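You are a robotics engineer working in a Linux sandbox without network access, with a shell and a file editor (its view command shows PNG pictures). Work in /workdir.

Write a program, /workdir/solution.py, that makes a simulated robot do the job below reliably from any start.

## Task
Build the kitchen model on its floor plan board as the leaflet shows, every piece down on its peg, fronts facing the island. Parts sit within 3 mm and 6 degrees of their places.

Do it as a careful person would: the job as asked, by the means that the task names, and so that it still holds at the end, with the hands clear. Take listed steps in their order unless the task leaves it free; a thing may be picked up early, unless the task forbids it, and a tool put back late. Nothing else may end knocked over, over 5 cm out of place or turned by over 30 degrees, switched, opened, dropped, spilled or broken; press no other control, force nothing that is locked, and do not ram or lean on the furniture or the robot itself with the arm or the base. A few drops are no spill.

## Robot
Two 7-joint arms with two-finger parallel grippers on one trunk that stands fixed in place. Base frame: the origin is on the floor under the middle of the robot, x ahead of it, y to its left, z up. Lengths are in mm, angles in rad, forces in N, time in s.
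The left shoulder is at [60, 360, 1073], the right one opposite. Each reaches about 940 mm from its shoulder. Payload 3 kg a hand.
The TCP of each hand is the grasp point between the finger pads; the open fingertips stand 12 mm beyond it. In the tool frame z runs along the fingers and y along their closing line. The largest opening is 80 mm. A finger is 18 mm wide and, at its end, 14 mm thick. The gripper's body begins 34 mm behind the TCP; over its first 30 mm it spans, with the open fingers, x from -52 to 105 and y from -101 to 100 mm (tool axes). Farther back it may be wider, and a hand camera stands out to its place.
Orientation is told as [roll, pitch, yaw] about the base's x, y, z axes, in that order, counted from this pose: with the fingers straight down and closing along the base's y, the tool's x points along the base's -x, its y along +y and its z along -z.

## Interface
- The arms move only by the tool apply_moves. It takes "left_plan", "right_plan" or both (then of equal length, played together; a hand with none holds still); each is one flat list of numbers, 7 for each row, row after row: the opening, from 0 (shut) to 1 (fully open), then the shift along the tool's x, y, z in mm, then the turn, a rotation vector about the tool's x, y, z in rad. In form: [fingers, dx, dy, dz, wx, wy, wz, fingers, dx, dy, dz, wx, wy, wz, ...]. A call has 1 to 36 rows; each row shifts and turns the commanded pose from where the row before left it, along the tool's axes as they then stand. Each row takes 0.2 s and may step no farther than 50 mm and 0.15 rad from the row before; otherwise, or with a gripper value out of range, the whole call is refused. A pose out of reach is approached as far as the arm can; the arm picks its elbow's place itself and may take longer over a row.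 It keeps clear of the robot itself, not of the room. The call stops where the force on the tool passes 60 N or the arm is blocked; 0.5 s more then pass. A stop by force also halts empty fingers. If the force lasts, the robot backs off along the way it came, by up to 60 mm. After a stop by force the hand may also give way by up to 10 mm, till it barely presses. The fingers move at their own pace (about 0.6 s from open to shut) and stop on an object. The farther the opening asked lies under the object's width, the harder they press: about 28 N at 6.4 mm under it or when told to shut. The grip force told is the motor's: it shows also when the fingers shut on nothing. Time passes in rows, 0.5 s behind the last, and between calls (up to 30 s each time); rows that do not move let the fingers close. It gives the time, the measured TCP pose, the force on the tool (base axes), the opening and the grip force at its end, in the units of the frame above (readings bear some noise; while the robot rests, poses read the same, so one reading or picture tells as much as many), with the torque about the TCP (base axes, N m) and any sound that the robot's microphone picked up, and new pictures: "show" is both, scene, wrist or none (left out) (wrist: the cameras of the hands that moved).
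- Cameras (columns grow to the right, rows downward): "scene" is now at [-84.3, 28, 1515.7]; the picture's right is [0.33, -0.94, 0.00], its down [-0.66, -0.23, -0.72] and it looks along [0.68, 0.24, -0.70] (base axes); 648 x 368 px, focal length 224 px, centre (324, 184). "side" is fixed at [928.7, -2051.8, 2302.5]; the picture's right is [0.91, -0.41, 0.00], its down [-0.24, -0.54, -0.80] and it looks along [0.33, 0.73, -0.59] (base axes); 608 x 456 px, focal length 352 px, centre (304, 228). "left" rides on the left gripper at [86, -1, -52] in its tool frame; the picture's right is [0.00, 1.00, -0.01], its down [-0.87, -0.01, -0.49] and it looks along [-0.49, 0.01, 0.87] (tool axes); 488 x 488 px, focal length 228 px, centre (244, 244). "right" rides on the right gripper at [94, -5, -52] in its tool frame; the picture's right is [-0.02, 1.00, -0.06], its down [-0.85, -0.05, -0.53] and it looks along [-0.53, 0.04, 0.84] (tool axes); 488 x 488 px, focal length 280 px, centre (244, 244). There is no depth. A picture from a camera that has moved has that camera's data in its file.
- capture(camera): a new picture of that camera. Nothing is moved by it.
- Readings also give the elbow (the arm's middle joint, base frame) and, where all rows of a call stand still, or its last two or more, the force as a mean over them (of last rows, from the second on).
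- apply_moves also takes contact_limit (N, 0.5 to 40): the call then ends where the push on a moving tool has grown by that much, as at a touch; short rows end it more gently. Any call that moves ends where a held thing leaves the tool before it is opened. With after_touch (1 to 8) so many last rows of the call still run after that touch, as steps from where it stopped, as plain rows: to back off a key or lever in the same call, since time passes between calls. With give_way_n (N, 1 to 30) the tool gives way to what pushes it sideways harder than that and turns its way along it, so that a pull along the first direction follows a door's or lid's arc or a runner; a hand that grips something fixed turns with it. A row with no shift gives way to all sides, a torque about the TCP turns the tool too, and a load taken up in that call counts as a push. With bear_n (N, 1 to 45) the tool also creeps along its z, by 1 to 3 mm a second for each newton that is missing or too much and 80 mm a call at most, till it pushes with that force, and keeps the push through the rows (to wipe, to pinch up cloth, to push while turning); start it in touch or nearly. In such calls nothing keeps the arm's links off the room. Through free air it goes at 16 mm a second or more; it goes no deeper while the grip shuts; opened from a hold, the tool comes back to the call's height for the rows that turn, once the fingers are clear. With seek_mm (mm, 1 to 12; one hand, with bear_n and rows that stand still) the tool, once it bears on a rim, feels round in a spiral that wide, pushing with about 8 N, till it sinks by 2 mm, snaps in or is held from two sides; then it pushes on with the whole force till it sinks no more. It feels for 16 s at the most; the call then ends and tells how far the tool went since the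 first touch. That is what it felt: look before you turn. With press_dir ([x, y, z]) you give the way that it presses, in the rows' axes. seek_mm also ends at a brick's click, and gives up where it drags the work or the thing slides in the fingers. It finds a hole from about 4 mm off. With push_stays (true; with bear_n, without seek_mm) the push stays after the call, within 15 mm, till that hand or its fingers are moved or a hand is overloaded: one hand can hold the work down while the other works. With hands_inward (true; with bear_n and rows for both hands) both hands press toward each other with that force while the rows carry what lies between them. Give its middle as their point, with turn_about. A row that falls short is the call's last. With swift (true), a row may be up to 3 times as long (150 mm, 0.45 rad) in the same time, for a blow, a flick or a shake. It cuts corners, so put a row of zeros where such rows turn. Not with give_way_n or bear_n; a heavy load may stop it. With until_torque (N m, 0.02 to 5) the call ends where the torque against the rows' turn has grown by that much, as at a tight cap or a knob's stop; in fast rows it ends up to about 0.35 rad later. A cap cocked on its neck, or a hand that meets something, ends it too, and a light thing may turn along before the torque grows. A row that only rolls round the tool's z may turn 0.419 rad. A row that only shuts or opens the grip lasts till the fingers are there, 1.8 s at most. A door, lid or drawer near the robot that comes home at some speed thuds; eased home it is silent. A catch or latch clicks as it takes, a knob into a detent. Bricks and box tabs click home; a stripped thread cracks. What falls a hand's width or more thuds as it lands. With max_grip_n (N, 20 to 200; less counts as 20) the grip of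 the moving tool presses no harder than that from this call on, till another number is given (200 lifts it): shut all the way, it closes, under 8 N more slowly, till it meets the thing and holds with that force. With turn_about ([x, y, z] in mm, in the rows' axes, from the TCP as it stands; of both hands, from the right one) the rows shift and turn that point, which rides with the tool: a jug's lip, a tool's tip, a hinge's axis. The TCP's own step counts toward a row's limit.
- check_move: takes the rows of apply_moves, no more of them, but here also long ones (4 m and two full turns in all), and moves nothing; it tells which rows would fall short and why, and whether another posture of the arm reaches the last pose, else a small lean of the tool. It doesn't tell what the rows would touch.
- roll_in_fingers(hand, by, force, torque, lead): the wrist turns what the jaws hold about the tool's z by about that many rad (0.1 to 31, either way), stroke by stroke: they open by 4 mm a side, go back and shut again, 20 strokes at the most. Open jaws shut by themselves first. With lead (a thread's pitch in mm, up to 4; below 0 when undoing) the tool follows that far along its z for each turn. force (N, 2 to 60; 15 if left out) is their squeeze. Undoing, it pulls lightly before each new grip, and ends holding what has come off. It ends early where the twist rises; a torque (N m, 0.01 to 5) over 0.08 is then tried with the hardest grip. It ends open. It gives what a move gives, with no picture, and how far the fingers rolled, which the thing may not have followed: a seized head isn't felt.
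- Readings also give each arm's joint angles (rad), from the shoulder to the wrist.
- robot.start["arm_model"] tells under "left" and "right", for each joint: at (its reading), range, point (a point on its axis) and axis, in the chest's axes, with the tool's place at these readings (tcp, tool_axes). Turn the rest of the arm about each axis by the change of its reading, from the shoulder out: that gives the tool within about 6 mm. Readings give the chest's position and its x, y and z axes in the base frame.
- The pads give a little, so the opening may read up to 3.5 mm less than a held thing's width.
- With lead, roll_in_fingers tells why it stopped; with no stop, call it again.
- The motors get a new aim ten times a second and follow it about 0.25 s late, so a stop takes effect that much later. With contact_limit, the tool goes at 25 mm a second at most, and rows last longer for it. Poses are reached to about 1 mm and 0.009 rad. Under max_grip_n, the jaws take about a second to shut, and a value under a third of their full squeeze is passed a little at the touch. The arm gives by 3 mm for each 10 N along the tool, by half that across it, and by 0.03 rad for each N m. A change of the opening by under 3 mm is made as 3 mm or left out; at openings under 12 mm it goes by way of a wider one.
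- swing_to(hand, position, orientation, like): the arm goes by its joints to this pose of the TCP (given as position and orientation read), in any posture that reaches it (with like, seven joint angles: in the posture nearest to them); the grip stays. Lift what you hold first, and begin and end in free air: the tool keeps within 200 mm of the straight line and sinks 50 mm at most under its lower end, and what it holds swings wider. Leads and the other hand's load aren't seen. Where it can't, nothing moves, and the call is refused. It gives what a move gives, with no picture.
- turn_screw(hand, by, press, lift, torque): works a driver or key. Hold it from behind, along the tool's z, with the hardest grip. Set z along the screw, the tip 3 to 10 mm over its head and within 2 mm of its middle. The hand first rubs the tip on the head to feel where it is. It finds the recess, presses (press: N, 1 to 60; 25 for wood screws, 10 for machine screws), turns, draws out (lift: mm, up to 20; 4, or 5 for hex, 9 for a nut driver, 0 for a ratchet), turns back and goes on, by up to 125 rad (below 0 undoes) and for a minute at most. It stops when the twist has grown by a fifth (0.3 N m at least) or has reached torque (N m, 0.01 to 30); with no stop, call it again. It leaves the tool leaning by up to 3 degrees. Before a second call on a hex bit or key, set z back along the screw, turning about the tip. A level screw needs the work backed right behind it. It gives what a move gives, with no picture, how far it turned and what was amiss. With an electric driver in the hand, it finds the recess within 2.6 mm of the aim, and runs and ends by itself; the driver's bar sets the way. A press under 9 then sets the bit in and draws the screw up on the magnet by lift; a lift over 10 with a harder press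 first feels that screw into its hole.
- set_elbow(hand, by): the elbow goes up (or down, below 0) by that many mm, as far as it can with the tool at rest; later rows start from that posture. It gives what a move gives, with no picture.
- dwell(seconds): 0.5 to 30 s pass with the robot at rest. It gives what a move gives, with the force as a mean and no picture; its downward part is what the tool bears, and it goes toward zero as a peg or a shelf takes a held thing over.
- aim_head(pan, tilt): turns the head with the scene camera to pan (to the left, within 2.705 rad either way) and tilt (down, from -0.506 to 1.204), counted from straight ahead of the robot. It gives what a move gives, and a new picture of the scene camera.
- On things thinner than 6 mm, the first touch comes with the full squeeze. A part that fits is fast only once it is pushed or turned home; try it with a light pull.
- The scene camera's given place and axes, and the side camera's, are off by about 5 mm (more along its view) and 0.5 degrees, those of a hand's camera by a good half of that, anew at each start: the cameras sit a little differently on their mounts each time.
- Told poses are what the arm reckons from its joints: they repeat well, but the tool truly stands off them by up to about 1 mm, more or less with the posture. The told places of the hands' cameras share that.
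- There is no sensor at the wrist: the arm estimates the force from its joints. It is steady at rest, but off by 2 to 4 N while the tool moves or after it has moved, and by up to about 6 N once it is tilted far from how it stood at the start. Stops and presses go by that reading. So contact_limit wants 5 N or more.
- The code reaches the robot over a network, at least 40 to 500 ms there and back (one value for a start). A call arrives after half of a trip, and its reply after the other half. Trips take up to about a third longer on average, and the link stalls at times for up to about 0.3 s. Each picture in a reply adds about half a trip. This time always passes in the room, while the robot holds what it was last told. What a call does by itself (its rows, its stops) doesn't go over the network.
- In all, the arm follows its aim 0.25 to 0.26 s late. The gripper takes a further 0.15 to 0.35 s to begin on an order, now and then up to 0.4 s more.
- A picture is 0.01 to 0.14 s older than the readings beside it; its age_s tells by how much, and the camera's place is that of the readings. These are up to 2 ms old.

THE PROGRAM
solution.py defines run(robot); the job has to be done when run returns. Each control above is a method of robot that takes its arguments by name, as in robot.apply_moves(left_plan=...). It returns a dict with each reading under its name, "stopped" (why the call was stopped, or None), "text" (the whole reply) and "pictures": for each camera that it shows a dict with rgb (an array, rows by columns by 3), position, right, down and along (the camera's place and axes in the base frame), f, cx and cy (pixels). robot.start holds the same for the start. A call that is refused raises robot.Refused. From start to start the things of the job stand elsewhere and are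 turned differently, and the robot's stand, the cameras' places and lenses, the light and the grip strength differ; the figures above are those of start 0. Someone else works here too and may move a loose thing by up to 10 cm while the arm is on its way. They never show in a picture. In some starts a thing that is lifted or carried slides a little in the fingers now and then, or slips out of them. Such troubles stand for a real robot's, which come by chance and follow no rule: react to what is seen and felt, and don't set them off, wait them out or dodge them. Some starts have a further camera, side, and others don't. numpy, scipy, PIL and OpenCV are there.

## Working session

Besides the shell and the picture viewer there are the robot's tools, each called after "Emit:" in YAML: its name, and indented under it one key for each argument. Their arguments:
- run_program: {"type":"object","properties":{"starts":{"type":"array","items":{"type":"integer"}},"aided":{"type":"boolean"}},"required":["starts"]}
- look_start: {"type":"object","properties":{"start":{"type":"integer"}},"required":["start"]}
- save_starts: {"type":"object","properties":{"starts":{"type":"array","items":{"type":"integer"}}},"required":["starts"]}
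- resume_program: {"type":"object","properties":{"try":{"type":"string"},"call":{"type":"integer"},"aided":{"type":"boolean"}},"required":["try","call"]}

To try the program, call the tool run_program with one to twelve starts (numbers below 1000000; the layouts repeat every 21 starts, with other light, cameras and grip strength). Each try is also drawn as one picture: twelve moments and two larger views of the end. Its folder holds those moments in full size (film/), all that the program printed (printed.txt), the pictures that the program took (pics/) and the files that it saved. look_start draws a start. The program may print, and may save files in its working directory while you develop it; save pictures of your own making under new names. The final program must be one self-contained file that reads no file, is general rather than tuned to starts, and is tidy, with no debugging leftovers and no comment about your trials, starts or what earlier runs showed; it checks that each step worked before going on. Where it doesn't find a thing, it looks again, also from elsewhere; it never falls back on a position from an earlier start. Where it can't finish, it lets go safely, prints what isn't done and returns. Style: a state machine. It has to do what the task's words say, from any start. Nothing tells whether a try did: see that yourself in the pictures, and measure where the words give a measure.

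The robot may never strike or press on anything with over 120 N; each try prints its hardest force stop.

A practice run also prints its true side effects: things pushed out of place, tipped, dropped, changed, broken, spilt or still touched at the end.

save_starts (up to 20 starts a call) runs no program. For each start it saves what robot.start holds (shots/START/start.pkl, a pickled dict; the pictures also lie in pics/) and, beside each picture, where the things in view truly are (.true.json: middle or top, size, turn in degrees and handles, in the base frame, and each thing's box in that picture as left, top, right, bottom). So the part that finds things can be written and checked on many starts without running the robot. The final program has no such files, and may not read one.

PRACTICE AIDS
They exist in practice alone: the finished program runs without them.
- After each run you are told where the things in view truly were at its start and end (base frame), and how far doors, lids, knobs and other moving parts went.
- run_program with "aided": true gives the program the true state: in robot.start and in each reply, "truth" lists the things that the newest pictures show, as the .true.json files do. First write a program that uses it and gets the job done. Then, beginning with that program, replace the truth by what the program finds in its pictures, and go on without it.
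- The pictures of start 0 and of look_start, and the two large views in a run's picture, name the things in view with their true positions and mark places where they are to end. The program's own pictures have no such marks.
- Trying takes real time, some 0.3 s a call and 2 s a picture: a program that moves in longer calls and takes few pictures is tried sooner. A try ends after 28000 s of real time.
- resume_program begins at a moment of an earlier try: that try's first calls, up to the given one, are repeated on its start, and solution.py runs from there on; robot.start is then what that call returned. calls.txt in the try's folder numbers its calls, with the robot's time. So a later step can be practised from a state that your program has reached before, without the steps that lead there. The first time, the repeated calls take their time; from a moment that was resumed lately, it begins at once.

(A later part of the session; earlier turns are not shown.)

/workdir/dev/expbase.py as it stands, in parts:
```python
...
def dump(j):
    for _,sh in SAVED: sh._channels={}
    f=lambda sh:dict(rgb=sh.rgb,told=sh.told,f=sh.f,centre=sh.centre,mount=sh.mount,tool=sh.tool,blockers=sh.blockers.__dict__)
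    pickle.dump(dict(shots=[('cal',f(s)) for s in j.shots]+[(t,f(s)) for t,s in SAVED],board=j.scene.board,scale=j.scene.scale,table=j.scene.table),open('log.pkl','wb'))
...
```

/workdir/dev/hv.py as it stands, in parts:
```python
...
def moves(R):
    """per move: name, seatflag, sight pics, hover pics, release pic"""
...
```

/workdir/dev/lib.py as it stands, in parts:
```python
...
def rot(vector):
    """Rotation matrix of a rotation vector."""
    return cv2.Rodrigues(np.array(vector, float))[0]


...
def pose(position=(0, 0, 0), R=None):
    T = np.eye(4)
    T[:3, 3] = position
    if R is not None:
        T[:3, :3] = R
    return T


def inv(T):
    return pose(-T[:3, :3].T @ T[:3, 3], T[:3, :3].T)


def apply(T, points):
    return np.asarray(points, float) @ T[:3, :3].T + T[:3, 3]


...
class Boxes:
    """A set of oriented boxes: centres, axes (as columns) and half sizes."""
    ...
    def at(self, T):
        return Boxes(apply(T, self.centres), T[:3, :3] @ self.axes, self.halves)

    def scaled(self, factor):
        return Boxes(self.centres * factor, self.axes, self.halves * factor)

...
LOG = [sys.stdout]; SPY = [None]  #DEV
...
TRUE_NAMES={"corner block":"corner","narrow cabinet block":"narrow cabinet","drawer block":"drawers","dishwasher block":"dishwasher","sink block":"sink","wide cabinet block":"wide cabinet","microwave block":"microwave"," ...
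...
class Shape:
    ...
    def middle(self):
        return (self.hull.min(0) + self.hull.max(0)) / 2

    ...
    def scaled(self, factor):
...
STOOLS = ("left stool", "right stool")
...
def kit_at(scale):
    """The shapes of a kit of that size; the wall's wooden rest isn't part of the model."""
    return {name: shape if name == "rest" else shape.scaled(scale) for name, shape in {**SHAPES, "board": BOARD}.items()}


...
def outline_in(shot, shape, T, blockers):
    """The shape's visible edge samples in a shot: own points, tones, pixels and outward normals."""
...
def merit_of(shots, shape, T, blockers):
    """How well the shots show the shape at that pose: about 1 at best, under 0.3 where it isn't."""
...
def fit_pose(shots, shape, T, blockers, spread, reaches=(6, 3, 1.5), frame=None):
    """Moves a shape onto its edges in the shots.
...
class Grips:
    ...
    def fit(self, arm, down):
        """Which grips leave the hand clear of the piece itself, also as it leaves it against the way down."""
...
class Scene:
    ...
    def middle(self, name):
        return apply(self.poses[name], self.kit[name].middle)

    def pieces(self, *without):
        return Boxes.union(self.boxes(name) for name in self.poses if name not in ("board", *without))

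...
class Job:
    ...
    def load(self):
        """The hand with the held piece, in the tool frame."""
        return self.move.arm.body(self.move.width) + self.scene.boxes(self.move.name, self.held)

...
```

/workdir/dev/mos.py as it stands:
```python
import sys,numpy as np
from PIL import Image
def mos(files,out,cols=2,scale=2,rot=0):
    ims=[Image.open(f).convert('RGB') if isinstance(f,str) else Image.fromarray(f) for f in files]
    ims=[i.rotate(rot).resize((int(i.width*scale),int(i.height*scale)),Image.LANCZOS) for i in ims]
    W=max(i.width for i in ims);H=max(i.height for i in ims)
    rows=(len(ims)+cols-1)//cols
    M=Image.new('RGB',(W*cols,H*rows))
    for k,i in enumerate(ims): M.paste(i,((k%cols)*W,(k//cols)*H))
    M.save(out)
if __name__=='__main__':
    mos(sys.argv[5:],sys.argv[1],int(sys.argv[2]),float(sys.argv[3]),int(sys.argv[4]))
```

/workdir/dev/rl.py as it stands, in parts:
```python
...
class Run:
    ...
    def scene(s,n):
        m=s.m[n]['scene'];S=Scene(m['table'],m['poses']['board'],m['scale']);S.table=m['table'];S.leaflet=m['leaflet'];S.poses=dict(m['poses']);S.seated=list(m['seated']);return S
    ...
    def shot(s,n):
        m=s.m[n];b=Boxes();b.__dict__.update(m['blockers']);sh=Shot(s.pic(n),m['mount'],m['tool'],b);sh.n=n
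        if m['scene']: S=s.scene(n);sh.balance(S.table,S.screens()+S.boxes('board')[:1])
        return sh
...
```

```bash
cd /workdir/dev/src && cat 62_lookout.py 65_plan.py
```

```text
# ---------------------------------------------------------------- looking

PIECES = (*ORDER, "rest")
QUARTERS = np.array([rot_z(i * np.pi / 2)[:, 0] for i in range(4)])


class Lookout:
    """Takes pictures with the hands' cameras and keeps the scene up to date by them."""

    def __init__(self, scene, arms):
        self.scene, self.arms = scene, arms
        self.chance = np.random.default_rng(0)
        self.doubts = set()     # things that a picture didn't show where they should be
        self.confirmed = {}     # how often each thing was doubted and then found unmoved

    def park(self, arm):
        home = pose((300, arm.side * 340, 1330), FINGERS_DOWN)
        if apart(arm.aim, home)[0] > 5:
            arm.travel(home, arm.body(arm.opening), self.scene.things() + self.scene.top())

    def make_way_for(self, arm):
        self.park(self.arms[arm is self.arms[0]])

    def shoot(self, arm):
        shot = arm.shoot().balance(self.scene.table, self.scene.screens() + self.scene.boxes("board")[:1])
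        record(self.scene, shot)  #DEV
        return shot

    def check(self, shot, *without):
        """What the shot should show, and doesn't, falls under doubt."""
        scene = self.scene
        for name in set(scene.poses) - set(without):
            shape, T, screens = scene.kit[name], scene.poses[name], scene.screens(name)
            if np.linalg.norm(shot.eye - T[:3, 3]) < 350 and share_in_view(shot, shape, T, screens) > 0.45:
                presence = agreement([shot], shape, T, screens, slack_of(shot, T))[0]
                presence *= ramp(skin_likeness([shot], shape, T, screens), 0.1, 0.5)
                if presence < 0.6: log("  presence", name, presence, share_in_view(shot, shape, T, screens))  #DEV
                if presence < 0.35 - 0.12 * self.confirmed.get(name, 0):
                    self.doubts.add(name)

    def fit_base(self, name, shot):
        """Fits the thing that has the piece's peg anew, by a shot from above that peg."""
        scene, base = self.scene, CARRIERS.get(name, "board")
        T = fit_pose([shot], scene.kit[base], scene.poses[base], scene.screens(base), [1, 1, 0, 0, 0, 0.01], (6, 4, 2.5, 1.5),
                     pose(scene.seat(name)[:3, 3]))
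        log("base", base, six(inv(scene.seat(name)) @ T @ inv(scene.poses[base]) @ scene.seat(name)), agreement([shot], scene.kit[base], T, scene.screens(base)))  #DEV
        scene.update(base, T)

    def look(self, points, ways, count, near, arms=None):
        """Takes up to that many shots that show the points, each from about its way and that near."""
        room, screens, shots = self.scene.headroom(), self.scene.screens(), []
        views = [(arm, tool) for arm in arms or self.arms for tool in arm.viewpoints(self.chance, points, ways, near, room)]
        worth = np.zeros((len(views) + 1, len(points)))
        for row, (arm, tool) in zip(worth, views):
            shot = arm.preview(tool)
            rays = shot.eye - points
            row[:] = (np.minimum(1, near / np.linalg.norm(rays, axis=1)) ** 3 * ramp(np.sum(unit(rays) * ways, 1), 0.6, 0.9)
                      * (1 - apart(arm.aim, tool)[0] / 5000 - apart(arm.aim, tool)[1] / 40))
            row[row > 0.05] *= shot.sees(points[row > 0.05], screens, 25)
        seen = np.full(len(points), 0.05)
        for _ in range(3):
            chosen = best_cover(worth, seen, count - len(shots))
            for arm in sorted(self.arms, key=lambda arm: arm.aim[2, 3]):
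                todo = [i for i in chosen if views[i][0] is arm]
                while todo:
                    i = min(todo, key=lambda i: len(arm.sweep(arm.aim, views[i][1])))
                    todo.remove(i)
                    if self.visit(*views[i]):
                        shots.append(self.shoot(arm))
                        seen = np.maximum(seen, worth[i])
                    worth[i] = 0
        log("look", len(views), len(shots), seen.mean())  #DEV
        return shots

    def visit(self, arm, tool):
        try:
            self.make_way_for(arm)
            arm.opening = FULL_GAP
            arm.travel(tool, arm.body(FULL_GAP), self.scene.headroom())
        except NoWay as trouble:
            log("visit", trouble, six(tool))  #DEV
            return False
        return True

    def look_at_board(self, arm):
        """Shots of the board from all round, to calibrate that hand's camera by."""
        corners = apply(self.scene.board, lifted(rectangle(170, 130), BOARD_TOP + 8))
        ways = unit(lifted(circle(0.9, sides=6), 1))
        return self.look(np.repeat(corners, len(ways), 0), np.tile(ways, (4, 1)), 6, 280, [arm])

    def look_over(self, places=None, radius=140.0):
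        """Shots of the table, or only of its parts round some places, from all sides."""
        scene, half = self.scene, np.array(TABLE_SIZE) / 2
        cells = apply(scene.table, level_grid(15 - half, half, 57, 0)).reshape(-1, 3)
        cells = cells[np.any(apply(inv(scene.leaflet), cells)[:, :2] * [-1, 1] > -50, 1)]
        if places is not None:
            distances = np.linalg.norm(cells[:, None, :2] - np.array(places)[:, :2], axis=2).min(1)
            cells = cells[distances < radius + distances.min()]
        points = np.repeat(np.concatenate([cells + 25 * UP, cells + 95 * UP]), 4, 0)
        ways = np.tile(unit(QUARTERS @ rot_z(np.pi / 4) + 1.2 * UP), (2 * len(cells), 1))
        return self.look(points, ways, 4 + len(cells) // 8, 300)

    def look_around(self, names, count):
        """Close shots of the pieces' sides."""
        scene, points, ways = self.scene, [], []
        for name in names:
            R, size = scene.poses[name][:3, :3], scene.kit[name].size
            for axis, side in itertools.product(np.argsort(np.abs(R[2]))[:2], (-1, 1)):
                points.append(scene.middle(name) + side * R[:, axis] * (size[axis] / 2 + 3))
                ways.append(unit(side * R[:, axis] + UP))
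        return self.look(np.array(points), np.array(ways), count, 210)

    def certain(self, name, shots):
        """Whether the shots show a piece well enough to tell which one it is and where its front is."""
        scene = self.scene
        shape, T, screens = scene.kit[name], scene.poses[name], scene.screens(name)
        merit = merit_of(best_shots(shots, scene.middle(name), screens), shape, T, screens)
        likeness, in_view = front_likeness(shots, shape, T, screens)
        log("  certain?", name, six(T), merit, likeness, in_view)  #DEV
        return merit > 0.35 and (shape.marks is None or face_down(T) or (in_view > 0.9 and likeness > 0.45))

    def review_board(self, shots):
        """Fits the board anew, and looks for it afresh where the shots don't show it at its place."""
        scene, screens = self.scene, self.scene.screens()

        def fitted(guess):
            T = fit_pose(shots, scene.kit["board"], guess, screens, [10, 10, 0, 0, 0, 0.05], (8, 6, 4, 2.5, 1.5))
            return *agreement(shots, scene.kit["board"], T, screens), T

        share, expected, T = fitted(scene.board)
        if expected > 200 and share < 0.5:
            share, expected, T = max((fitted(guess_board(shot, scene.floor)[1]) for shot in shots), key=lambda fit: fit[0])
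        log("  review board", share, expected, six(inv(scene.board) @ T))  #DEV
        self.confirm("board", apart(scene.board, T)[0] < 2)
        if expected > 200 and share >= 0.5:
            scene.update("board", T)

    def confirm(self, name, unmoved):
        self.confirmed[name] = unmoved * (self.confirmed.get(name, 0) + (name in self.doubts))

    def review(self, places, shots):
        """Fits the things near the places anew; pieces that the shots don't show there are forgotten."""
        scene = self.scene
        self.review_board(shots)
        near = [name for name in PIECES if name in scene.poses
                and any(np.linalg.norm((scene.middle(name) - place)[:2]) < 130 for place in places)]
        for name in near:
            shape, before, screens = scene.kit[name], scene.poses[name], scene.screens(name)
            merit, T = refit(best_shots(shots, scene.middle(name), screens), name, shape, before, screens)
            log("  review", name, merit, six(inv(before) @ T), name in scene.seated and six(inv(scene.seat(name)) @ T))  #DEV
            scene.poses[name] = T
            if merit < 0.25:
                scene.forget(name)
            elif name in scene.seated and not scene.sits(name, T):
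                scene.unseat(name)
            self.confirm(name, name in scene.poses and apart(before, T)[0] < 2)

    def ways_to_rest(self, name, fallen):
        """Orientations and heights at which to look for a piece."""
        floor = self.scene.floor
        ways = [(np.eye(3), floor)]
        if fallen:
            ways = list(itertools.product(standing_turns(name), (floor, floor + (BOARD_TOP + 2) * self.scene.scale)))
        if name == "wall":
            ways += [(np.eye(3), floor + 9.5)] + [(rot([np.radians(roll), 0, 0]), floor) for roll in (78, 88, 98)]
        return ways

    def find(self, shots, fallen):
        """Looks in the shots for the pieces that the scene lacks; gives the names of those that are found."""
        scene, found = self.scene, []
        search = Search(shots, scene)
        for family in FAMILIES:
            names = [name for name in family if name not in scene.poses]
            for name, (_, T) in search.find(names, lambda name: self.ways_to_rest(name, fallen), 0.17).items():
                scene.poses[name] = T
                found.append(name)
        for name in found:
            shape, screens = scene.kit[name], scene.screens(name)
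            T = settle(shots, name, shape, scene.poses[name], screens)[0][1]
            scene.poses[name] = refit(best_shots(shots, scene.middle(name), screens), name, shape, T, screens)[1]
        return found


def best_cover(worth, seen, count):
    """Picks up to that many rows of worth, each time the one that adds most to what is seen."""
    chosen = []
    for _ in range(count):
        gains = np.maximum(worth - seen, 0).sum(1)
        if gains.max() > 0.1:
            chosen.append(gains.argmax())
            seen = np.maximum(seen, worth[chosen[-1]])
    return chosen


# ---------------------------------------------------------------- planning

STOP_COST, BLOCKER_COST = 4.0, 6.0      # of setting a piece down on the way, and of moving another one aside


@dataclasses.dataclass
class Move:
    """One pick and place."""

    name: str
    arm: Arm
    entry: np.ndarray           # the tool pose that the open fingers go down to
    tool: np.ndarray            # the tool pose once they have shut
    opening: float
    width: float = 0.0
    grip: np.ndarray = None     # the tool pose in the piece's frame
    target: np.ndarray = None   # where the piece is set down, if not on its seat
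    turn: np.ndarray = None     # how it is turned on its seat, if it fits in several ways


class Planner:
    """Finds the next move for a piece. Its lists of grips hold the left arm's, then the right arm's."""

    def __init__(self, scene, arms):
        self.scene, self.arms = scene, arms
        self.grips = {name: Grips(name, scene.kit[name], scene.scale) for name in ORDER}
        self.setbacks = []      # tool poses that didn't work out

    def rate(self, name, places, obstacles, among=True):
        among = np.split(np.broadcast_to(among, 2 * len(self.grips[name].poses)), 2)
        rated = [self.grips[name].rate(arm, places, obstacles, self.scene.floor, pick)
                 for arm, pick in zip(self.arms, among)]
        return (np.hstack([costs + self.reluctance(arm, tools) for arm, (costs, tools) in zip(self.arms, rated)]),
                np.hstack([tools for _, tools in rated]))

    def reluctance(self, arm, tools):
        return sum((5 * ramp(np.linalg.norm((tools - tool) * [60, 60, 60, 1], axis=(-2, -1)), 50, 10)
                    for hand, tool in self.setbacks if hand == arm.hand), np.zeros(tools.shape[:-2]))

    def fixtures(self, name):
        """What will be in the way for certain when it is the piece's turn."""
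        scene = self.scene
        return scene.things(name, *scene.loose()) + Boxes.union(
            scene.boxes(other, scene.seat(other)) for other in ORDER[:ORDER.index(name)] if other not in scene.seated)

    def picks(self, name, obstacles, tilting):
        """The cost of each grip where the piece is now, with the poses to go down to and to shut at."""
        T, grips = self.scene.poses[name], self.grips[name]
        costs, tools = (rows[0] for rows in self.rate(name, [T], obstacles))
        entries = tools.copy()
        for tilt in (-0.2, 0.2, -0.4, 0.4, -0.6, 0.6) if tilting else ():
            rated = [grips.rate_tilted(arm, T, tilt, obstacles, self.scene.floor) for arm in self.arms]
            tilted, starts, ends = map(np.concatenate, zip(*rated))
            tilted += np.concatenate([self.reluctance(arm, part[1]) for arm, part in zip(self.arms, rated)])
            better = tilted < costs
            costs[better], entries[better], tools[better] = tilted[better], starts[better], ends[better]
        return costs, entries, tools

    def hindrance(self, name, points):
        """How much the piece, left at each point, would be in the way of those that come before it."""
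        scene, total = self.scene, np.zeros(len(points))
        for other in ORDER[:ORDER.index(name)]:
            if other in scene.loose():
                for T in (scene.poses[other], scene.seat(other)):
                    higher = scene.floor + scene.kit[name].size[2] > scene.boxes(other, T).top() + 20
                    total += ramp(np.linalg.norm(points[:, :2] - T[:2, 3], axis=1), 165 if higher else 80, 60)
        return 2 * total

    def spots(self, name, count, staying):
        """Free points of the table or the board to set a piece down on, and a cost for each."""
        scene, shape = self.scene, self.scene.kit[name]
        radius = np.linalg.norm(shape.size[:2]) / 2
        half = np.array(TABLE_SIZE) / 2 - radius - 20
        points = apply(scene.table, level_grid(-half, half, 15, 0)).reshape(-1, 3)
        points[:, 2] = scene.floor_at(points)
        rim = np.abs((np.abs(apply(inv(scene.board), points)[:, :2]) - scene.kit["board"].size[:2] / 2).max(1))
        things = scene.screens(name) + scene.boxes("board")[1:] + ROOM.at(scene.table)
        room = np.minimum(things.distances(points + 4 * UP), rim + 4) - radius
        heads = things.distances(points + (shape.size[2] + 36) * UP)
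        tools = np.array([pose(point + shape.size[2] * UP, FINGERS_DOWN) for point in points])
        reach = sum(ramp(arm.span(tools), SPAN[1] + 60, SPAN[1] - 10) for arm in self.arms)
        detour = sum(np.linalg.norm(points - T[:3, 3], axis=1) for T in (scene.poses[name], scene.seat(name)))
        edge = ramp((np.abs(apply(inv(scene.table), points)[:, :2]) - half).max(1), -60, 0)
        costs = ramp(room, 35, 8) + edge + detour / 500 + staying * self.hindrance(name, points)
        order = np.where((room > 8) & (reach > 0), costs + 2 * ramp(heads, 120, 40) - reach, np.inf)
        for _ in range(count):
            i = order.argmin()
            if np.isfinite(order[i]):
                yield points[i], costs[i]
            order[np.linalg.norm(points - points[i], axis=1) < 65] = np.inf

    def places(self, name, turns, count, avoid=None):
        """For each free point and each way to rest there: the piece's poses, turned all round, and their cost."""
        scene, shape = self.scene, self.scene.kit[name]
        others = scene.screens(name) + scene.boxes("board")[1:] + (avoid or Boxes()).grown(8)
        for (point, cost), R in itertools.product(self.spots(name, count, avoid is not None), turns):
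            alike = turns_alike(name) if abs(R[2, 2]) > 0.99 else 1
            turned = [shape.resting(rot_z(yaw) @ R, point) for yaw in np.arange(0, 6.2 / alike, np.pi / 6)]
            nearby = others + scene.boxes("board")[:int(point[2] < scene.floor + 1)]
            turned = [T for T in turned if shape.boxes.at(T).gap(nearby, 10) > 8]
            if turned:
                yield turned, cost + STOP_COST

    def stops(self, name, turns, count, among, avoid):
        """Places to set a piece down at, the cost of each, and the cost of each grip there."""
        places, costs, rows = [], [], [np.zeros((0, 2 * len(self.grips[name].poses)))]
        for turned, cost in self.places(name, turns, count, avoid):
            places, costs = places + turned, costs + [cost] * len(turned)
            rows.append(self.rate(name, turned, self.scene.things(name), among)[0])
        return places, np.array(costs), np.concatenate(rows)

    def route(self, name, picks, seats, avoid):
        """The first move of the cheapest way to the seat or, with boxes to avoid, to a place clear of them."""
        costs, entries, tools = picks
        to_go, targets = np.where(avoid is None, seats, np.inf), [None] * len(seats)
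        handy = cheapest(costs) | cheapest(seats)
        for turns, count, among in (([np.eye(3)], 14, handy), (standing_turns(name), 5, True)):
            if (costs + to_go).min() < (7 if among is handy else np.inf):
                break
            places, extras, table = self.stops(name, turns, count, among, avoid)
            if not places:
                continue
            later = np.minimum((table + seats).min(1), table.min(1) + 2 * STOP_COST + 2)
            values = extras + np.where([avoid is not None and upright(T) for T in places], later, np.inf)
            for _ in range(3):
                values = np.minimum(values, (table + to_go).min(1) + extras)
                options = table + values[:, None]
                for i in np.flatnonzero(options.min(0) < to_go):
                    to_go[i], targets[i] = options[:, i].min(), places[options[:, i].argmin()]
        i = (costs + to_go).argmin()
        log("route", name, costs[i], to_go[i])  #DEV
        return self.move(name, i, entries[i], tools[i], targets[i]) if np.isfinite(costs[i] + to_go[i]) else None

    def move(self, name, i, entry, tool, target):
        """The move with the grip of that number."""
        scene, grips = self.scene, self.grips[name]
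        side, number = divmod(i, len(grips.poses))
        arm, width = self.arms[side], grips.widths[number]
        grip = min(grips.alike @ grips.poses[number], key=lambda grip: apart(scene.poses[name] @ grip, tool)[1])
        place = scene.seat(name) if target is None else target
        end = self.rate(name, [place], scene.things(name), np.arange(2 * len(grips.poses)) == i)[1][0, i] @ inv(grip)
        tilt = apart(scene.poses[name] @ grip, tool)[1]
        opening = tilted_gap(width, tilt) if tilt > 0.1 else self.opening(name, arm, tool, width)
        log("move", name, arm.hand, "tool", tool[:3, 3], tool[:3, 2], width, opening, "grip", grip[:3, 3], "to", end[:3, 3], target is None, tilt)  #DEV
        return Move(name, arm, entry, tool, opening, width, grip, None if target is None else end, inv(place) @ end)

    def opening(self, name, arm, tool, width):
        """How far the fingers have room to open round a piece."""
        room = arm.body(width + FINGER_PLAY)[:4].at(tool).gap(self.scene.screens(name) + ROOM.at(self.scene.table))
        return min(FULL_GAP, width + FINGER_PLAY + np.clip(room - 3, 0, 10))

    def has_room(self, move, tool):
        hand = move.arm.body(move.width + FINGER_PLAY - 2).at(tool) + move.arm.wrist_boxes(tool[None])
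        return hand.gap(self.scene.things(move.name)) > -0.5 and move.arm.reaches(tool, -3)

    def approach(self, name, T, load):
        """The level shift that keeps a load best off its neighbours at a place, and the rise that takes it above them."""
        others = self.scene.screens(name)
        shifts = [np.zeros(3), *lifted(circle(6, sides=8), 0) @ self.scene.board[:3, :3].T]
        aside = max(shifts, key=lambda shift: load.at(pose(shift + 14 * UP)).gap(others, 7))
        near = self.scene.boxes(name, T).gaps(others, 25).min(0) < 22
        return aside, others[near].top() + 12 - self.scene.boxes(name, T).bottom() if near.any() else 0

    def refuge(self, move, held):
        """A place close by to set the held piece down at."""
        scene, name, options = self.scene, move.name, []
        now = move.arm.tool @ held
        for T, cost in self.places(name, standing_turns(name), 6):
            tools = (np.array(T)[:, None] @ self.grips[name].alike @ inv(held)).reshape(-1, 4, 4)
            for rise in (0, 5):
                costs = hand_costs(move.arm, shifted(tools, rise * UP), move.width + FINGER_PLAY, scene.things(name), scene.floor)
                costs += cost + rise + 3 * (not upright(T[0])) + self.reluctance(move.arm, tools)
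                options.append((costs.min(), tools[costs.argmin()] @ held))
        cost, place = min(options, key=lambda option: option[0], default=(np.inf, now))
        if not np.isfinite(cost):
            raise Trouble(f"there is no place to set the {name} down")
        return place

    def blockers(self, name, costs, tools):
        """For the grips that the fewest loose pieces stand in the way of: those pieces and the room the hand needs."""
        scene, grips, options = self.scene, self.grips[name], {}
        for i in np.argsort(costs)[:min(150, np.isfinite(costs).sum())]:
            side, grip = divmod(i, len(grips.poses))
            arm = self.arms[side]
            hand = arm.body(grips.widths[grip] + FINGER_PLAY).at(tools[i]) + arm.wrist_boxes(tools[i:i + 1])
            names = self.touching(hand, name)
            options.setdefault(names, (costs[i] + BLOCKER_COST * len(names), names, hand))
        return [option[1:] for option in sorted(options.values(), key=lambda option: option[0])[:4]]

    def touching(self, boxes, name):
        return tuple(other for other in self.scene.loose() if other != name and self.scene.boxes(other).gap(boxes, 6) < 4)

    def clearing(self, options, waiting):
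        """A move that takes a piece out of the room that a hand needs."""
        for names, room in options if len(waiting) < 4 else ():
            for name in names if not set(names) & set(waiting) else ():
                move = self.plan(name, room, waiting)
                if move:
                    return move
        return None

    def plan(self, name, avoid=None, waiting=()):
        """The next move towards seating a piece or, with boxes to avoid, towards leaving it clear of them."""
        scene, waiting = self.scene, (*waiting, name)
        things, fixed = scene.things(name), scene.things(name, *scene.loose())
        seats = self.rate(name, [scene.seat(name)], things if avoid is None else self.fixtures(name))[0][0]
        if avoid is None:
            room = scene.boxes(name, scene.seat(name))
            if self.touching(room, name):
                return self.clearing([(self.touching(room, name), room)], waiting)
            if not np.isfinite(seats).any():
                costs, tools = self.rate(name, [scene.seat(name)], fixed)
                return self.clearing(self.blockers(name, costs[0], tools[0]), waiting)
        if name == "wall" and face_down(scene.poses[name]):
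            return None
        for tilting in (False, True):
            picks = self.picks(name, things, tilting)
            move = np.isfinite(picks[0]).any() and self.route(name, picks, seats, avoid)
            move = move or self.clearing(self.blockers(name, *self.picks(name, fixed, tilting)[:2]), waiting)
            if move:
                return move
        return None

    def next_move(self):
        """Frees what the next piece would shut in, then goes on with that piece."""
        scene = self.scene
        name = next(name for name in ORDER if name not in scene.seated)
        fixed = scene.things(*scene.loose())
        built = fixed + scene.boxes(name, scene.seat(name))
        for other in scene.loose():
            if other != name and np.linalg.norm(scene.middle(other) - scene.seat(name)[:3, 3]) < 350:
                before, after = (self.picks(other, things, False)[0].min() for things in (fixed, built))
                move = after > max(before + 1, 5) and self.plan(other, scene.boxes(other).grown(30))
                if move:
                    return move
        return self.plan(name)


def cheapest(costs, count=16):
    """Marks each arm's cheapest grips."""
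    return np.concatenate([part <= np.sort(part)[count] for part in np.split(costs, 2)]) & np.isfinite(costs)


def face_down(T):
    return T[2, 1] > 0.85
```

```bash
cd /workdir/dev && cat rl.py hv.py sm.py; ls ../runs | tail -20
```

```text
"""load a run's shots"""
from lib import *
import pickle,glob
from PIL import Image
from mos import mos
class Run:
    def __init__(s,name):
        s.d=sorted(glob.glob('/workdir/runs/'+name))[-1];f=open(s.d+'/shots.pkl','rb');s.start=pickle.load(f);s.m={}
        try:
            while 1: m=pickle.load(f);s.m[m['n']]=m
        except (EOFError,pickle.UnpicklingError): pass
        fs=sorted((f for f in glob.glob(s.d+'/pics/*.png') if not f.split('/')[-1].startswith('000_')),key=lambda f:int(f.split('/')[-1].split('_')[0]));s.f=dict(zip(s.m,fs[2:]))
    def scene(s,n):
        m=s.m[n]['scene'];S=Scene(m['table'],m['poses']['board'],m['scale']);S.table=m['table'];S.leaflet=m['leaflet'];S.poses=dict(m['poses']);S.seated=list(m['seated']);return S
    def pic(s,n):
        m=s.m[n];T=m['told']
        return dict(rgb=np.array(Image.open(s.f[n]).convert('RGB')),position=T[:3,3],right=T[:3,0],down=T[:3,1],along=T[:3,2],f=m['f'],cx=m['centre'][0]+.5,cy=m['centre'][1]+.5)
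    def shot(s,n):
        m=s.m[n];b=Boxes();b.__dict__.update(m['blockers']);sh=Shot(s.pic(n),m['mount'],m['tool'],b);sh.n=n
        if m['scene']: S=s.scene(n);sh.balance(S.table,S.screens()+S.boxes('board')[:1])
        return sh
    def ns(s,a=0,b=1e9): return [n for n in s.m if a<=n<=b]
    def shots(s,a,b): return [s.shot(n) for n in s.ns(a,b)]
    def truth(s,n): return {TRUE_NAMES.get(t['name'],t['name']):t for t in s.m[n]['truth']}
    def capture(s,camera):
        n=[n for n in s.m if s.m[n]['cam']==camera][0];p=s.pic(n)
        R=Rotation.from_euler("xyz",s.start[camera+"_orientation"]).as_matrix()@FINGERS_DOWN
        T=pose(s.start[camera+'_position'],R)@inv(s.m[n]['tool']);p['position']=apply(T,p['position'])
        for k in('right','down','along'):p[k]=T[:3,:3]@p[k]
        return dict(pictures={camera:p})
    def arms(s): return [Arm(s,h) for h in HANDS]
def over(shot,items,c=None,half=None,size=360,S=None):
    """items: (shape,T,colour); crop round c"""
    if c is None: p=shot.centre;r=244
    else: p=shot.project(np.array(c,float));r=half*shot.f/apply(inv(shot.camera),c)[2]
    k=size/2/r;M=np.array([[k,0,size/2-k*p[0]],[0,k,size/2-k*p[1]]])
    im=cv2.warpAffine(shot.rgb,M,(size,size),flags=cv2.INTER_CUBIC)
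    for shape,T,col,*bl in items:
        for q in outline_in(shot,shape,T,bl[0] if bl else Boxes())[2]: cv2.circle(im,tuple(np.int32(np.round((q-p)*k+size/2)).tolist()),1,col,-1)
    im=im[::-1,::-1].copy();cv2.putText(im,str(getattr(shot,'n','')),(3,14),0,.5,(255,255,0));return im
def show(R,ns,name=None,half=60,size=360,cols=4,draw=True,c=None):
    ims=[]
    for n in ns:
        S=R.scene(n);sh=R.shot(n)
        it=[(S.kit[k],T,(0,255,0) if k==name else (0,160,255),S.screens(k)) for k,T in S.poses.items() if draw and (k==name or draw==2)]
        ims.append(over(sh,it,c if c is not None else S.middle(name) if name in S.poses else None,half,size))
    mos(ims,'/tmp/o.png',cols,1)
from rl import *
import re
def moves(R):
    """per move: name, seatflag, sight pics, hover pics, release pic"""
    out=[];st=''
    for l in open(R.d+'/log.txt'):
        if l.startswith('=='): st=l.split()[1]
        elif l.startswith('move '): out.append(dict(name=re.match(r'move (.*) (left|right) tool',l)[1],seat='True' in l,sight=[],hover=[],press=[],rel=None,bad=False))
        elif l.startswith('TROUBLE') and out: out[-1]['bad']=True
        elif l.startswith('  pic') and out and not out[-1]['bad']:
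            n=int(l.split()[1]);m=out[-1]
            if st in('REACH','GRASP'): m['sight'].append(n)
            elif st=='CARRY': m['hover'].append(n)
            elif st=='SEAT': m['press'].append(n)
            elif st=='RELEASE': m['rel']=n
    return out
if __name__=='__main__':
  for r in sorted(glob.glob('/workdir/runs/'+sys.argv[1])):
    R=Run(r[14:]);E={}
    for m in moves(R):
        if m['rel'] and m['seat'] and m['name'] in R.truth(m['rel']) and m['name'] in R.truth(m['hover'][0]):
            n=m['hover'][0];S=R.scene(n);k=m['name'];t=R.m[n]['tool'];x=unit(t[:3,0]*[1,1,0]);A=np.array([x,np.cross(x,UP),UP])
            a=A@(S.middle(k)-R.truth(n)[k]['centre']);S=R.scene(m['rel'])
            b=A@(apply(S.seat(k),S.kit[k].middle)-R.truth(m['rel'])[k]['centre'])
            if max(abs(a).max(),abs(b).max())<2.5: E.setdefault(R.m[n]['cam'],[]).append([*a,*b])
    for h,v in E.items(): print(r[14:],h,len(v),'held,seat err',np.mean(v,0),np.std(v,0))
"""compact summary of a run's log: one line per move"""
import sys,re,glob
def nums(s): return [float(x) for x in re.findall(r'-?\d+\.?\d*(?:e-?\d+)?',s)]
def summary(d,lo=0,hi=1e9):
    t=0;cur='';out=[];pic=0;st=''
    def flush():
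        nonlocal cur
        if cur and lo<=t<=hi: out.append(cur)
        cur=''
    for l in open(d+'/log.txt'):
        l=l.rstrip()
        if l.startswith('=='):
            st=l.split()[1];t=nums(l)[0]
            if st in('SEARCH','INSPECT','FINISH','TIP_UP'): flush();cur=f'{t:.0f} {st}'
        elif l.startswith('  pic'): pic=int(l.split()[1])
        elif l.startswith('move '):
            flush();m=re.match(r'move (.*) (left|right) tool',l);cur=f"{t:.0f} #{pic} {m[1]} {m[2][0].upper()}{'' if 'True' in l else '>tbl'}";name=m[1]
        elif l.startswith('tried'): v=nums(l[l.index('['):]);cur+=f' ({v[0]:.1f},{v[1]:.1f}:{v[3]:.1f})'
        elif l.startswith('TROUBLE'): cur+=f' !!#{pic} '+re.sub(r'the commanded.*|the (left|right) arm |stopped in row','',l[8:])[:110]
        elif l.startswith('doubt'): cur+=f' ?#{pic} '+l[6:]
        elif l.startswith('slid'): cur+=f' ~#{pic}'+re.sub(r' +',' ',l[4:])
        elif l.startswith('found'): cur+=' '+re.sub(r"'",'',l if len(l)<150 else l[l.index('unsure'):])
        elif l.startswith('look'): cur+=' L'+l.split()[2]
        elif l.startswith('  ERR'):
            v=nums(l[l.index('['):]);n=l[6:l.index('[')-1]
            if max(map(abs,v[:3]))>1.6 or abs(v[3])>3 or abs(v[4]-v[5])>3: cur+=f' E#{pic}[{n[:4]} {v[0]} {v[1]} {v[2]} y{v[3]:.0f} t{v[4]:.0f}/{v[5]:.0f}]'
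        elif l.startswith('  TRUE moved'):
            n=l[13:l.index('[')-1];v=nums(l[l.index('['):])
            if not cur or n not in cur.split('(')[0][:32] or st in('REACH','GRASP','SEARCH'): cur+=f' MOVED#{pic}[{n} {v[3]-v[0]:.0f} {v[4]-v[1]:.0f} {v[5]-v[2]:.0f} y{v[7]-v[6]:.0f} t{v[8]:.0f}]'
    flush();return out
if __name__=='__main__':
    for d in sorted(glob.glob('/workdir/runs/'+sys.argv[1])):
        print('#####',d[14:]);print('\n'.join(x[:int(sys.argv[4]) if len(sys.argv)>4 else 330] for x in summary(d,*map(float,sys.argv[2:4]))))
008_start6
008_start7
008_start8
008_start9
009_start11
009_start12
009_start13
009_start15
009_start16
009_start17
009_start18
009_start19
009_start20
009_start21
010_start10
010_start17
011_start17
012_start16
012_start17
012_start6
```

```bash
cd /workdir/dev && ls ../runs/012_start17 ../runs/012_start17/film | head -40; python3 sm.py '012_start16' 0 1500 260
```

```text
../runs/012_start17:
calls.txt
film
film.png
log.txt
pics
printed.txt
shots.pkl
solution.py

../runs/012_start17/film:
00_0s.png
01_52s.png
02_118s.png
03_210s.png
04_345s.png
05_528s.png
06_812s.png
07_1011s.png
08_1246s.png
09_1535s.png
10_2002s.png
11_2392s.png
##### 012_start16
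 L6 L6
75 SEARCH L23 unsure [microwave, dishwasher] missing [] L4 unsure [microwave, dishwasher] missing [] L4 unsure [microwave, dishwasher] missing [] L4 unsure [dishwasher] missing []
298 #175 corner L !!#182 CARRY was stopped ( 8 (left hand): the held thing left the tool; 
329 SEARCH MOVED#182[corner 14 -84 0 y-10 t0] L7 found [corner] unsure [] missing []
349 #208 corner L (0.2,-0.1:0.3)
382 #229 narrow cabinet L>tbl
407 #250 narrow cabinet L (-0.3,0.2:0.1)
432 #271 drawers L>tbl
458 #293 drawers L (-0.3,0.2:4.9) (1.1,-0.5:7.1) MOVED#313[narrow cabinet 0 1 2 y-1 t4] (-2.5,-0.6:6.4) MOVED#320[narrow cabinet -1 -1 -2 y1 t0] (1.0,1.1:6.8) (-0.8,-1.7:5.4) MOVED#332[narrow cabinet 0 -2 -2 y0 t0] (-1.8,1.6:6.4) (1.6,-0.4:6.0) E#348[draw 0.8 
529 SEARCH L8 found [narrow cabinet] unsure [] missing [] E#387[narr -270.8 110.6 -8.8 y-126 t90/12]
557 #387 narrow cabinet L>tbl E#393[narr -272.1 107.9 -8.8 y-121 t90/12]
580 SEARCH L5 found [narrow cabinet] unsure [narrow cabinet] missing [] L3 found [narrow cabinet] unsure [] missing [] E#425[narr 316.7 285.1 -8.8 y179 t90/12] !!#425 CHOOSE no hand can get the narrow cabinet to its peg
631 SEARCH L5 found [] unsure [] missing [narrow cabinet] L24 found [narrow cabinet] unsure [] missing []
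756 #519 narrow cabinet L (-0.2,-0.3:0.1)
805 SEARCH L7 found [] unsure [] missing []
828 #568 drawers L E#584[draw 0.2 -0.1 3.2 y-0 t7/0] (-1.8,-0.0:10.0) E#591[draw -0.4 -0.7 3.7 y0 t0/6] !!#591 SEAT was stopped (it fell short) MOVED#591[narrow cabinet -1 6 4 y0 t12]
870 SEARCH L7 found [] unsure [] missing []
899 #628 narrow cabinet L E#631[narr -0.1 -2.6 1.8 y1 t2/12] E#635[narr -0.6 -1.5 1.8 y3 t2/12] !!#641 CARRY the narrow cabinet has slid too far in the fingers
928 SEARCH L7 found [narrow cabinet] unsure [] missing []
956 #676 corner L E#679[corn 0.4 -3.6 0.8 y9 t7/15] E#683[corn -0.5 -3.3 0.8 y14 t7/15] E#689[corn -1.7 0.2 -3.3 y-0 t19/14] (0.1,0.5:4.8) (-1.7,-0.1:6.5) (1.7,-0.8:4.8) (-0.3,-1.9:6.5) (1.6,1.3:0.8)
1007 #715 narrow cabinet L (0.2,0.1:5.2) E#736[narr -0.1 -1.1 1.6 y-0 t5/0] (-1.6,0.2:9.2) E#741[narr -0.6 -0.7 1.8 y-0 t0/5] (2.3,-0.4:2.8)
1048 #747 drawers L E#761[draw 0.1 -6.6 -0.2 y0 t19/1] !!#761 CARRY was stopped (it fell short) E#767[draw 4.4 0.4 -3.0 y0 t40/49] E#770[draw 0.5 0.3 -4.3 y0 t0/9]
1083 #775 drawers L (-0.3,0.5:-0.3)
1114 #798 dishwasher R>tbl
1148 SEARCH L7 found [dishwasher] unsure [] missing []
1184 #850 dishwasher L (0.3,0.5:0.0)
1218 #871 sink L !!#879 CARRY was stopped ( 5 (left hand): the held thing left the tool; 
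1236 SEARCH L6 found [sink] unsure [] missing []
1254 #902 sink L>tbl E#914[sink -0.5 0.1 -4.4 y-0 t102/90] E#919[sink -0.7 0.6 1.8 y-0 t73/77]
1292 SEARCH L6 found [sink] unsure [] missing []
1312 #943 sink L>tbl
1347 SEARCH L7 found [sink] unsure [] missing []
1371 #985 sink L>tbl
1403 SEARCH L7 found [sink] unsure [] missing []
1431 #1030 sink L (-0.0,0.6:0.0)
```

View /workdir/start0/pics/000_scene.png

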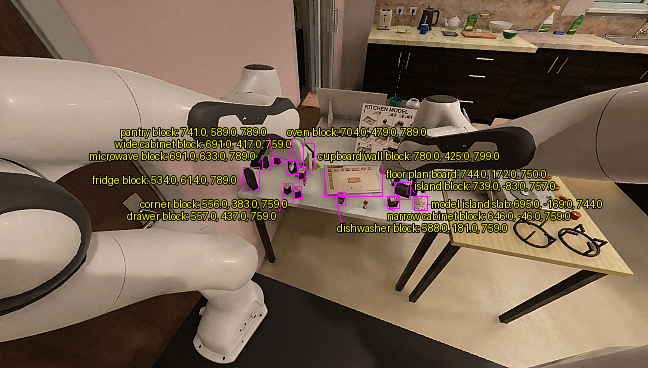

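```bash
cd /workdir/dev && cat t13.py | head -30; cat > t14.py <<'E'
from hv import *
import lib
lib.LOG[0]=open('/dev/null','w')
def cases(pat):
  for r in sorted(glob.glob('/workdir/runs/'+pat)):
    R=Run(r[14:]);cnt={}
    for m in moves(R):
        k=m['name']
        for j,n in enumerate(m['hover'][:2]+m['press'][:1]):
            S=R.scene(n)
            if k not in S.poses: continue
            ts=[t for t in R.m[n]['truth'] if TRUE_NAMES.get(t['name'])==('stool' if k in STOOLS else k)]
            if not ts: continue
            t=min(ts,key=lambda t:np.linalg.norm(S.middle(k)-t['centre']))
            if np.abs(S.middle(k)-t['centre']).max()>1.6 or abs(np.degrees(np.arccos(min(1,S.poses[k][2,2])))-t['tilt'])>2.5: continue
            cnt[k]=cnt.get(k,0)+1
            if cnt[k]<=6: yield r[18:],R,n,k,j,S
if __name__=='__main__':
  C=[(r,n,k,j,S,R.shot(n)) for r,R,n,k,j,S in cases('012_*')]
  pickle.dump(C,open('/tmp/held.pkl','wb'));print(len(C),collections.Counter(c[2] for c in C))
E
time python3 t14.py
```

```text
from ds import *
from mos import mos
ims=[]
for s in SS:
    d=calibrated(s);T=pickle.load(open(f'/workdir/data/leaf{s}.pkl','rb'))
    y, z = np.meshgrid(np.arange(280, 60, -2.5), np.arange(310, 0, -2.5))
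    sheet = np.stack([0 * y, y, z], -1).reshape(-1, 3) @ LEAFLET.axes[0].T
    views = [(shot, cv2.GaussianBlur(shot.channel("grey"), (0, 0), 1.0)) for shot in d['shots'] if apply(inv(TT[s]), shot.eye)[0] < 40]
    points, total, count = apply(T, sheet), 0.0, 0.0
    for shot, image in views:
        seen = sample(shot.free, shot.project(points)).reshape(y.shape)
        image = np.log(sample(image, shot.project(points)).reshape(y.shape) + 20)
        total, count = total + seen * np.tanh(12 * (image - cv2.GaussianBlur(image, (0, 0), 4))), count + seen
    c=total/(count+3)
    im=np.uint8(np.clip(128+c*200,0,255))[...,None].repeat(3,2).copy()
    prof=(c**2)[20:-6].mean(0)
    for i,p in enumerate(prof): im[max(0,int(123-p*600)),i]=(255,0,0)
    ims.append(im)
mos(ims,'/tmp/o.png',7,2)
97 Counter({'narrow cabinet': 10, 'sink': 9, 'hob': 9, 'drawers': 8, 'wall': 8, 'corner': 7, 'dishwasher': 6, 'fridge': 6, 'pantry': 6, 'slab': 6, 'wide cabinet': 5, 'bowl': 5, 'microwave': 4, 'oven': 4, 'island': 4})
real	0m3.158s
user	0m2.369s
sys	0m0.687s
```

```bash
cd /workdir/dev && cat > t15.py <<'E'
from rl import *
import lib
lib.LOG[0]=open('/dev/null','w')
C=pickle.load(open('/tmp/held.pkl','rb'))
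def fh(shot,shape,held,clutter):
    bl=clutter.at(pose(-shot.eye)).scaled(0.1).at(pose(shot.eye))
    def fitted(turn, spread, reaches):
        T = fit_pose([shot], shape, shot.tool @ pose(R=rot([0, turn, 0])) @ held, bl, spread, reaches, shot.tool)
        return merit_of([shot], shape, T, bl), inv(shot.tool) @ T, len(outline_in(shot,shape,T,bl)[0])
    kept = fitted(0, [0.3, 0.3, 0.3, 0.002, 0.004, 0.002], (3, 2, 1.5))
    slid = max((fitted(turn, [3, 0.3, 3, 0.002, 0.1, 0.002], (12, 8, 5, 3, 1.5)) for turn in (0, -0.15, 0.15, -0.3, 0.3)), key=lambda fit: fit[0])
    return kept,slid
def far(shape,A,B): return np.linalg.norm(apply(A,shape.hull)-apply(B,shape.hull),axis=1).max()
rng=np.random.default_rng(0);rows=[]
for r,n,k,j,S,sh in C:
    shape=kit_at(S.scale)[k];held=inv(sh.tool)@S.poses[k];row=[]
    pert=pose((rng.normal(0,1.5),0,rng.uniform(-4,0)),rot([0,rng.uniform(-.3,.3),0]))
    for cl in (Boxes(),S.pieces(k)):
        for h in (held,pert@held):
            kept,slid=fh(sh,shape,h,cl);row.append([kept[0],slid[0],kept[2],slid[2],far(shape,slid[1],held),far(shape,h,held)])
    rows.append(row)
rows=np.array(rows);pickle.dump(rows,open('/tmp/rows.pkl','wb'))
for c,row in zip(C,rows):
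    if row[2,4]>1.8 or row[0,4]>2.5 or row[3,4]>2: print(*c[:4],*[np.round(x,2) for x in (row[0,[0,1,4]],row[2,:5],row[3,[0,1,4,5]])])
E
time python3 t15.py
```

```text
start16 263 narrow cabinet 0 [0.77 0.78 0.63] [ 0.81  0.82 66.   66.    0.61] [0.25 0.61 2.86 7.59]
start16 266 narrow cabinet 1 [0.38 0.42 3.5 ] [ 0.6   0.62 44.   44.    0.84] [0.24 0.62 0.85 1.57]
start16 309 drawers 1 [0.4  0.42 0.76] [ 0.57  0.63 40.   40.    0.88] [0.45 0.58 4.04 3.26]
start16 313 drawers 2 [ 0.26  0.32 19.49] [ 0.48  0.54 36.   36.    1.43] [ 0.17  0.51 10.56 11.4 ]
start16 539 narrow cabinet 1 [0.37 0.39 1.06] [ 0.36  0.39 46.   46.    1.05] [ 0.12  0.43  2.27 10.46]
start16 815 dishwasher 0 [0.7  0.76 1.72] [ 0.67  0.76 43.   39.    2.76] [0.23 0.76 2.7  5.23]
start16 818 dishwasher 1 [0.67 0.76 1.69] [ 0.61  0.73 45.   38.    3.23] [0.17 0.7  3.09 9.75]
start16 914 sink 0 [0.75 0.8  2.63] [ 0.78  0.83 34.   42.    2.63] [ 0.15  0.5   4.76 12.81]
start16 997 sink 0 [0.36 0.37 2.07] [ 0.36  0.37 34.   34.    2.07] [0.04 0.35 0.61 3.41]
start16 1000 sink 1 [0.33 0.34 2.48] [ 0.33  0.34 34.   34.    2.48] [ 0.02  0.08 24.21  7.13]
start16 1146 fridge 1 [0.26 0.27 0.84] [ 0.53  0.57 49.   49.    2.36] [ 0.25  0.57  2.41 15.53]
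start16 1191 pantry 1 [0.19 0.21 5.68] [ 0.44  0.5  27.   28.    9.2 ] [ 0.19  0.5   8.15 24.23]
start16 1211 island 1 [0.52 0.52 0.91] [ 0.58  0.59 60.   62.    3.8 ] [ 0.14  0.59  3.74 14.71]
start16 1234 slab 0 [0.69 0.7  0.84] [ 0.17  0.35 11.    9.   10.22] [ 0.    0.18  4.08 14.46]
start16 1237 slab 1 [0.66 0.67 0.85] [ 0.44  0.51 14.   14.    4.06] [0.   0.52 6.2  5.  ]
start16 1257 bowl 0 [0.56 0.58 1.23] [0. 0. 0. 0. 0.] [0.   0.   5.87 5.87]
start16 1293 hob 2 [0.06 0.21 6.5 ] [0. 0. 0. 0. 0.] [0.   0.   3.46 3.46]
start16 1497 bowl 0 [0.48 0.5  4.25] [ 0.48  0.5  12.   12.    4.25] [0.13 0.52 4.53 6.65]
start17 264 sink 0 [0.6 0.6 0.8] [ 0.6  0.6 86.  86.   0.8] [ 0.12  0.47  3.56 12.04]
start17 390 fridge 1 [0.17 0.26 3.54] [ 0.35  0.53 54.   53.    3.64] [ 0.04  0.53  3.81 20.58]
start17 410 oven 1 [ 0.17  0.2  15.63] [ 0.38  0.39 42.   42.    0.83] [ 0.17  0.39  0.62 12.93]
start17 454 pantry 1 [0.15 0.2  3.9 ] [ 0.4   0.45 35.   34.    3.59] [ 0.25  0.45  3.51 13.91]
start17 475 island 1 [0.56 0.52 1.06] [ 0.64  0.58 60.   60.    3.62] [ 0.12  0.66  1.02 14.3 ]
start17 502 slab 0 [0.73 0.73 0.6 ] [ 0.45  0.49 17.   17.    1.74] [0.   0.59 5.52 3.73]
start17 505 slab 1 [0.72 0.72 0.51] [ 0.41  0.43 19.   18.    3.77] [0.   0.42 2.67 3.84]
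start17 524 bowl 0 [0.55 0.57 1.71] [0. 0. 0. 0. 0.] [0.   0.   4.01 4.01]
start17 527 bowl 1 [0.54 0.55 5.63] [0. 0. 0. 0. 0.] [0.   0.   2.71 2.71]
start17 552 hob 1 [0.01 0.04 3.96] [0. 0. 0. 0. 0.] [0.   0.   4.61 4.61]
start17 1490 slab 0 [0.01 0.05 2.27] [  0.01   0.05 129.   129.     2.27] [ 0.02  0.08  7.1  13.51]
start17 1493 slab 1 [0.02 0.03 2.34] [  0.02   0.03 129.   130.     2.34] [ 0.01  0.03  2.33 15.1 ]
real	0m21.700s
user	0m21.648s
sys	0m0.219s
```

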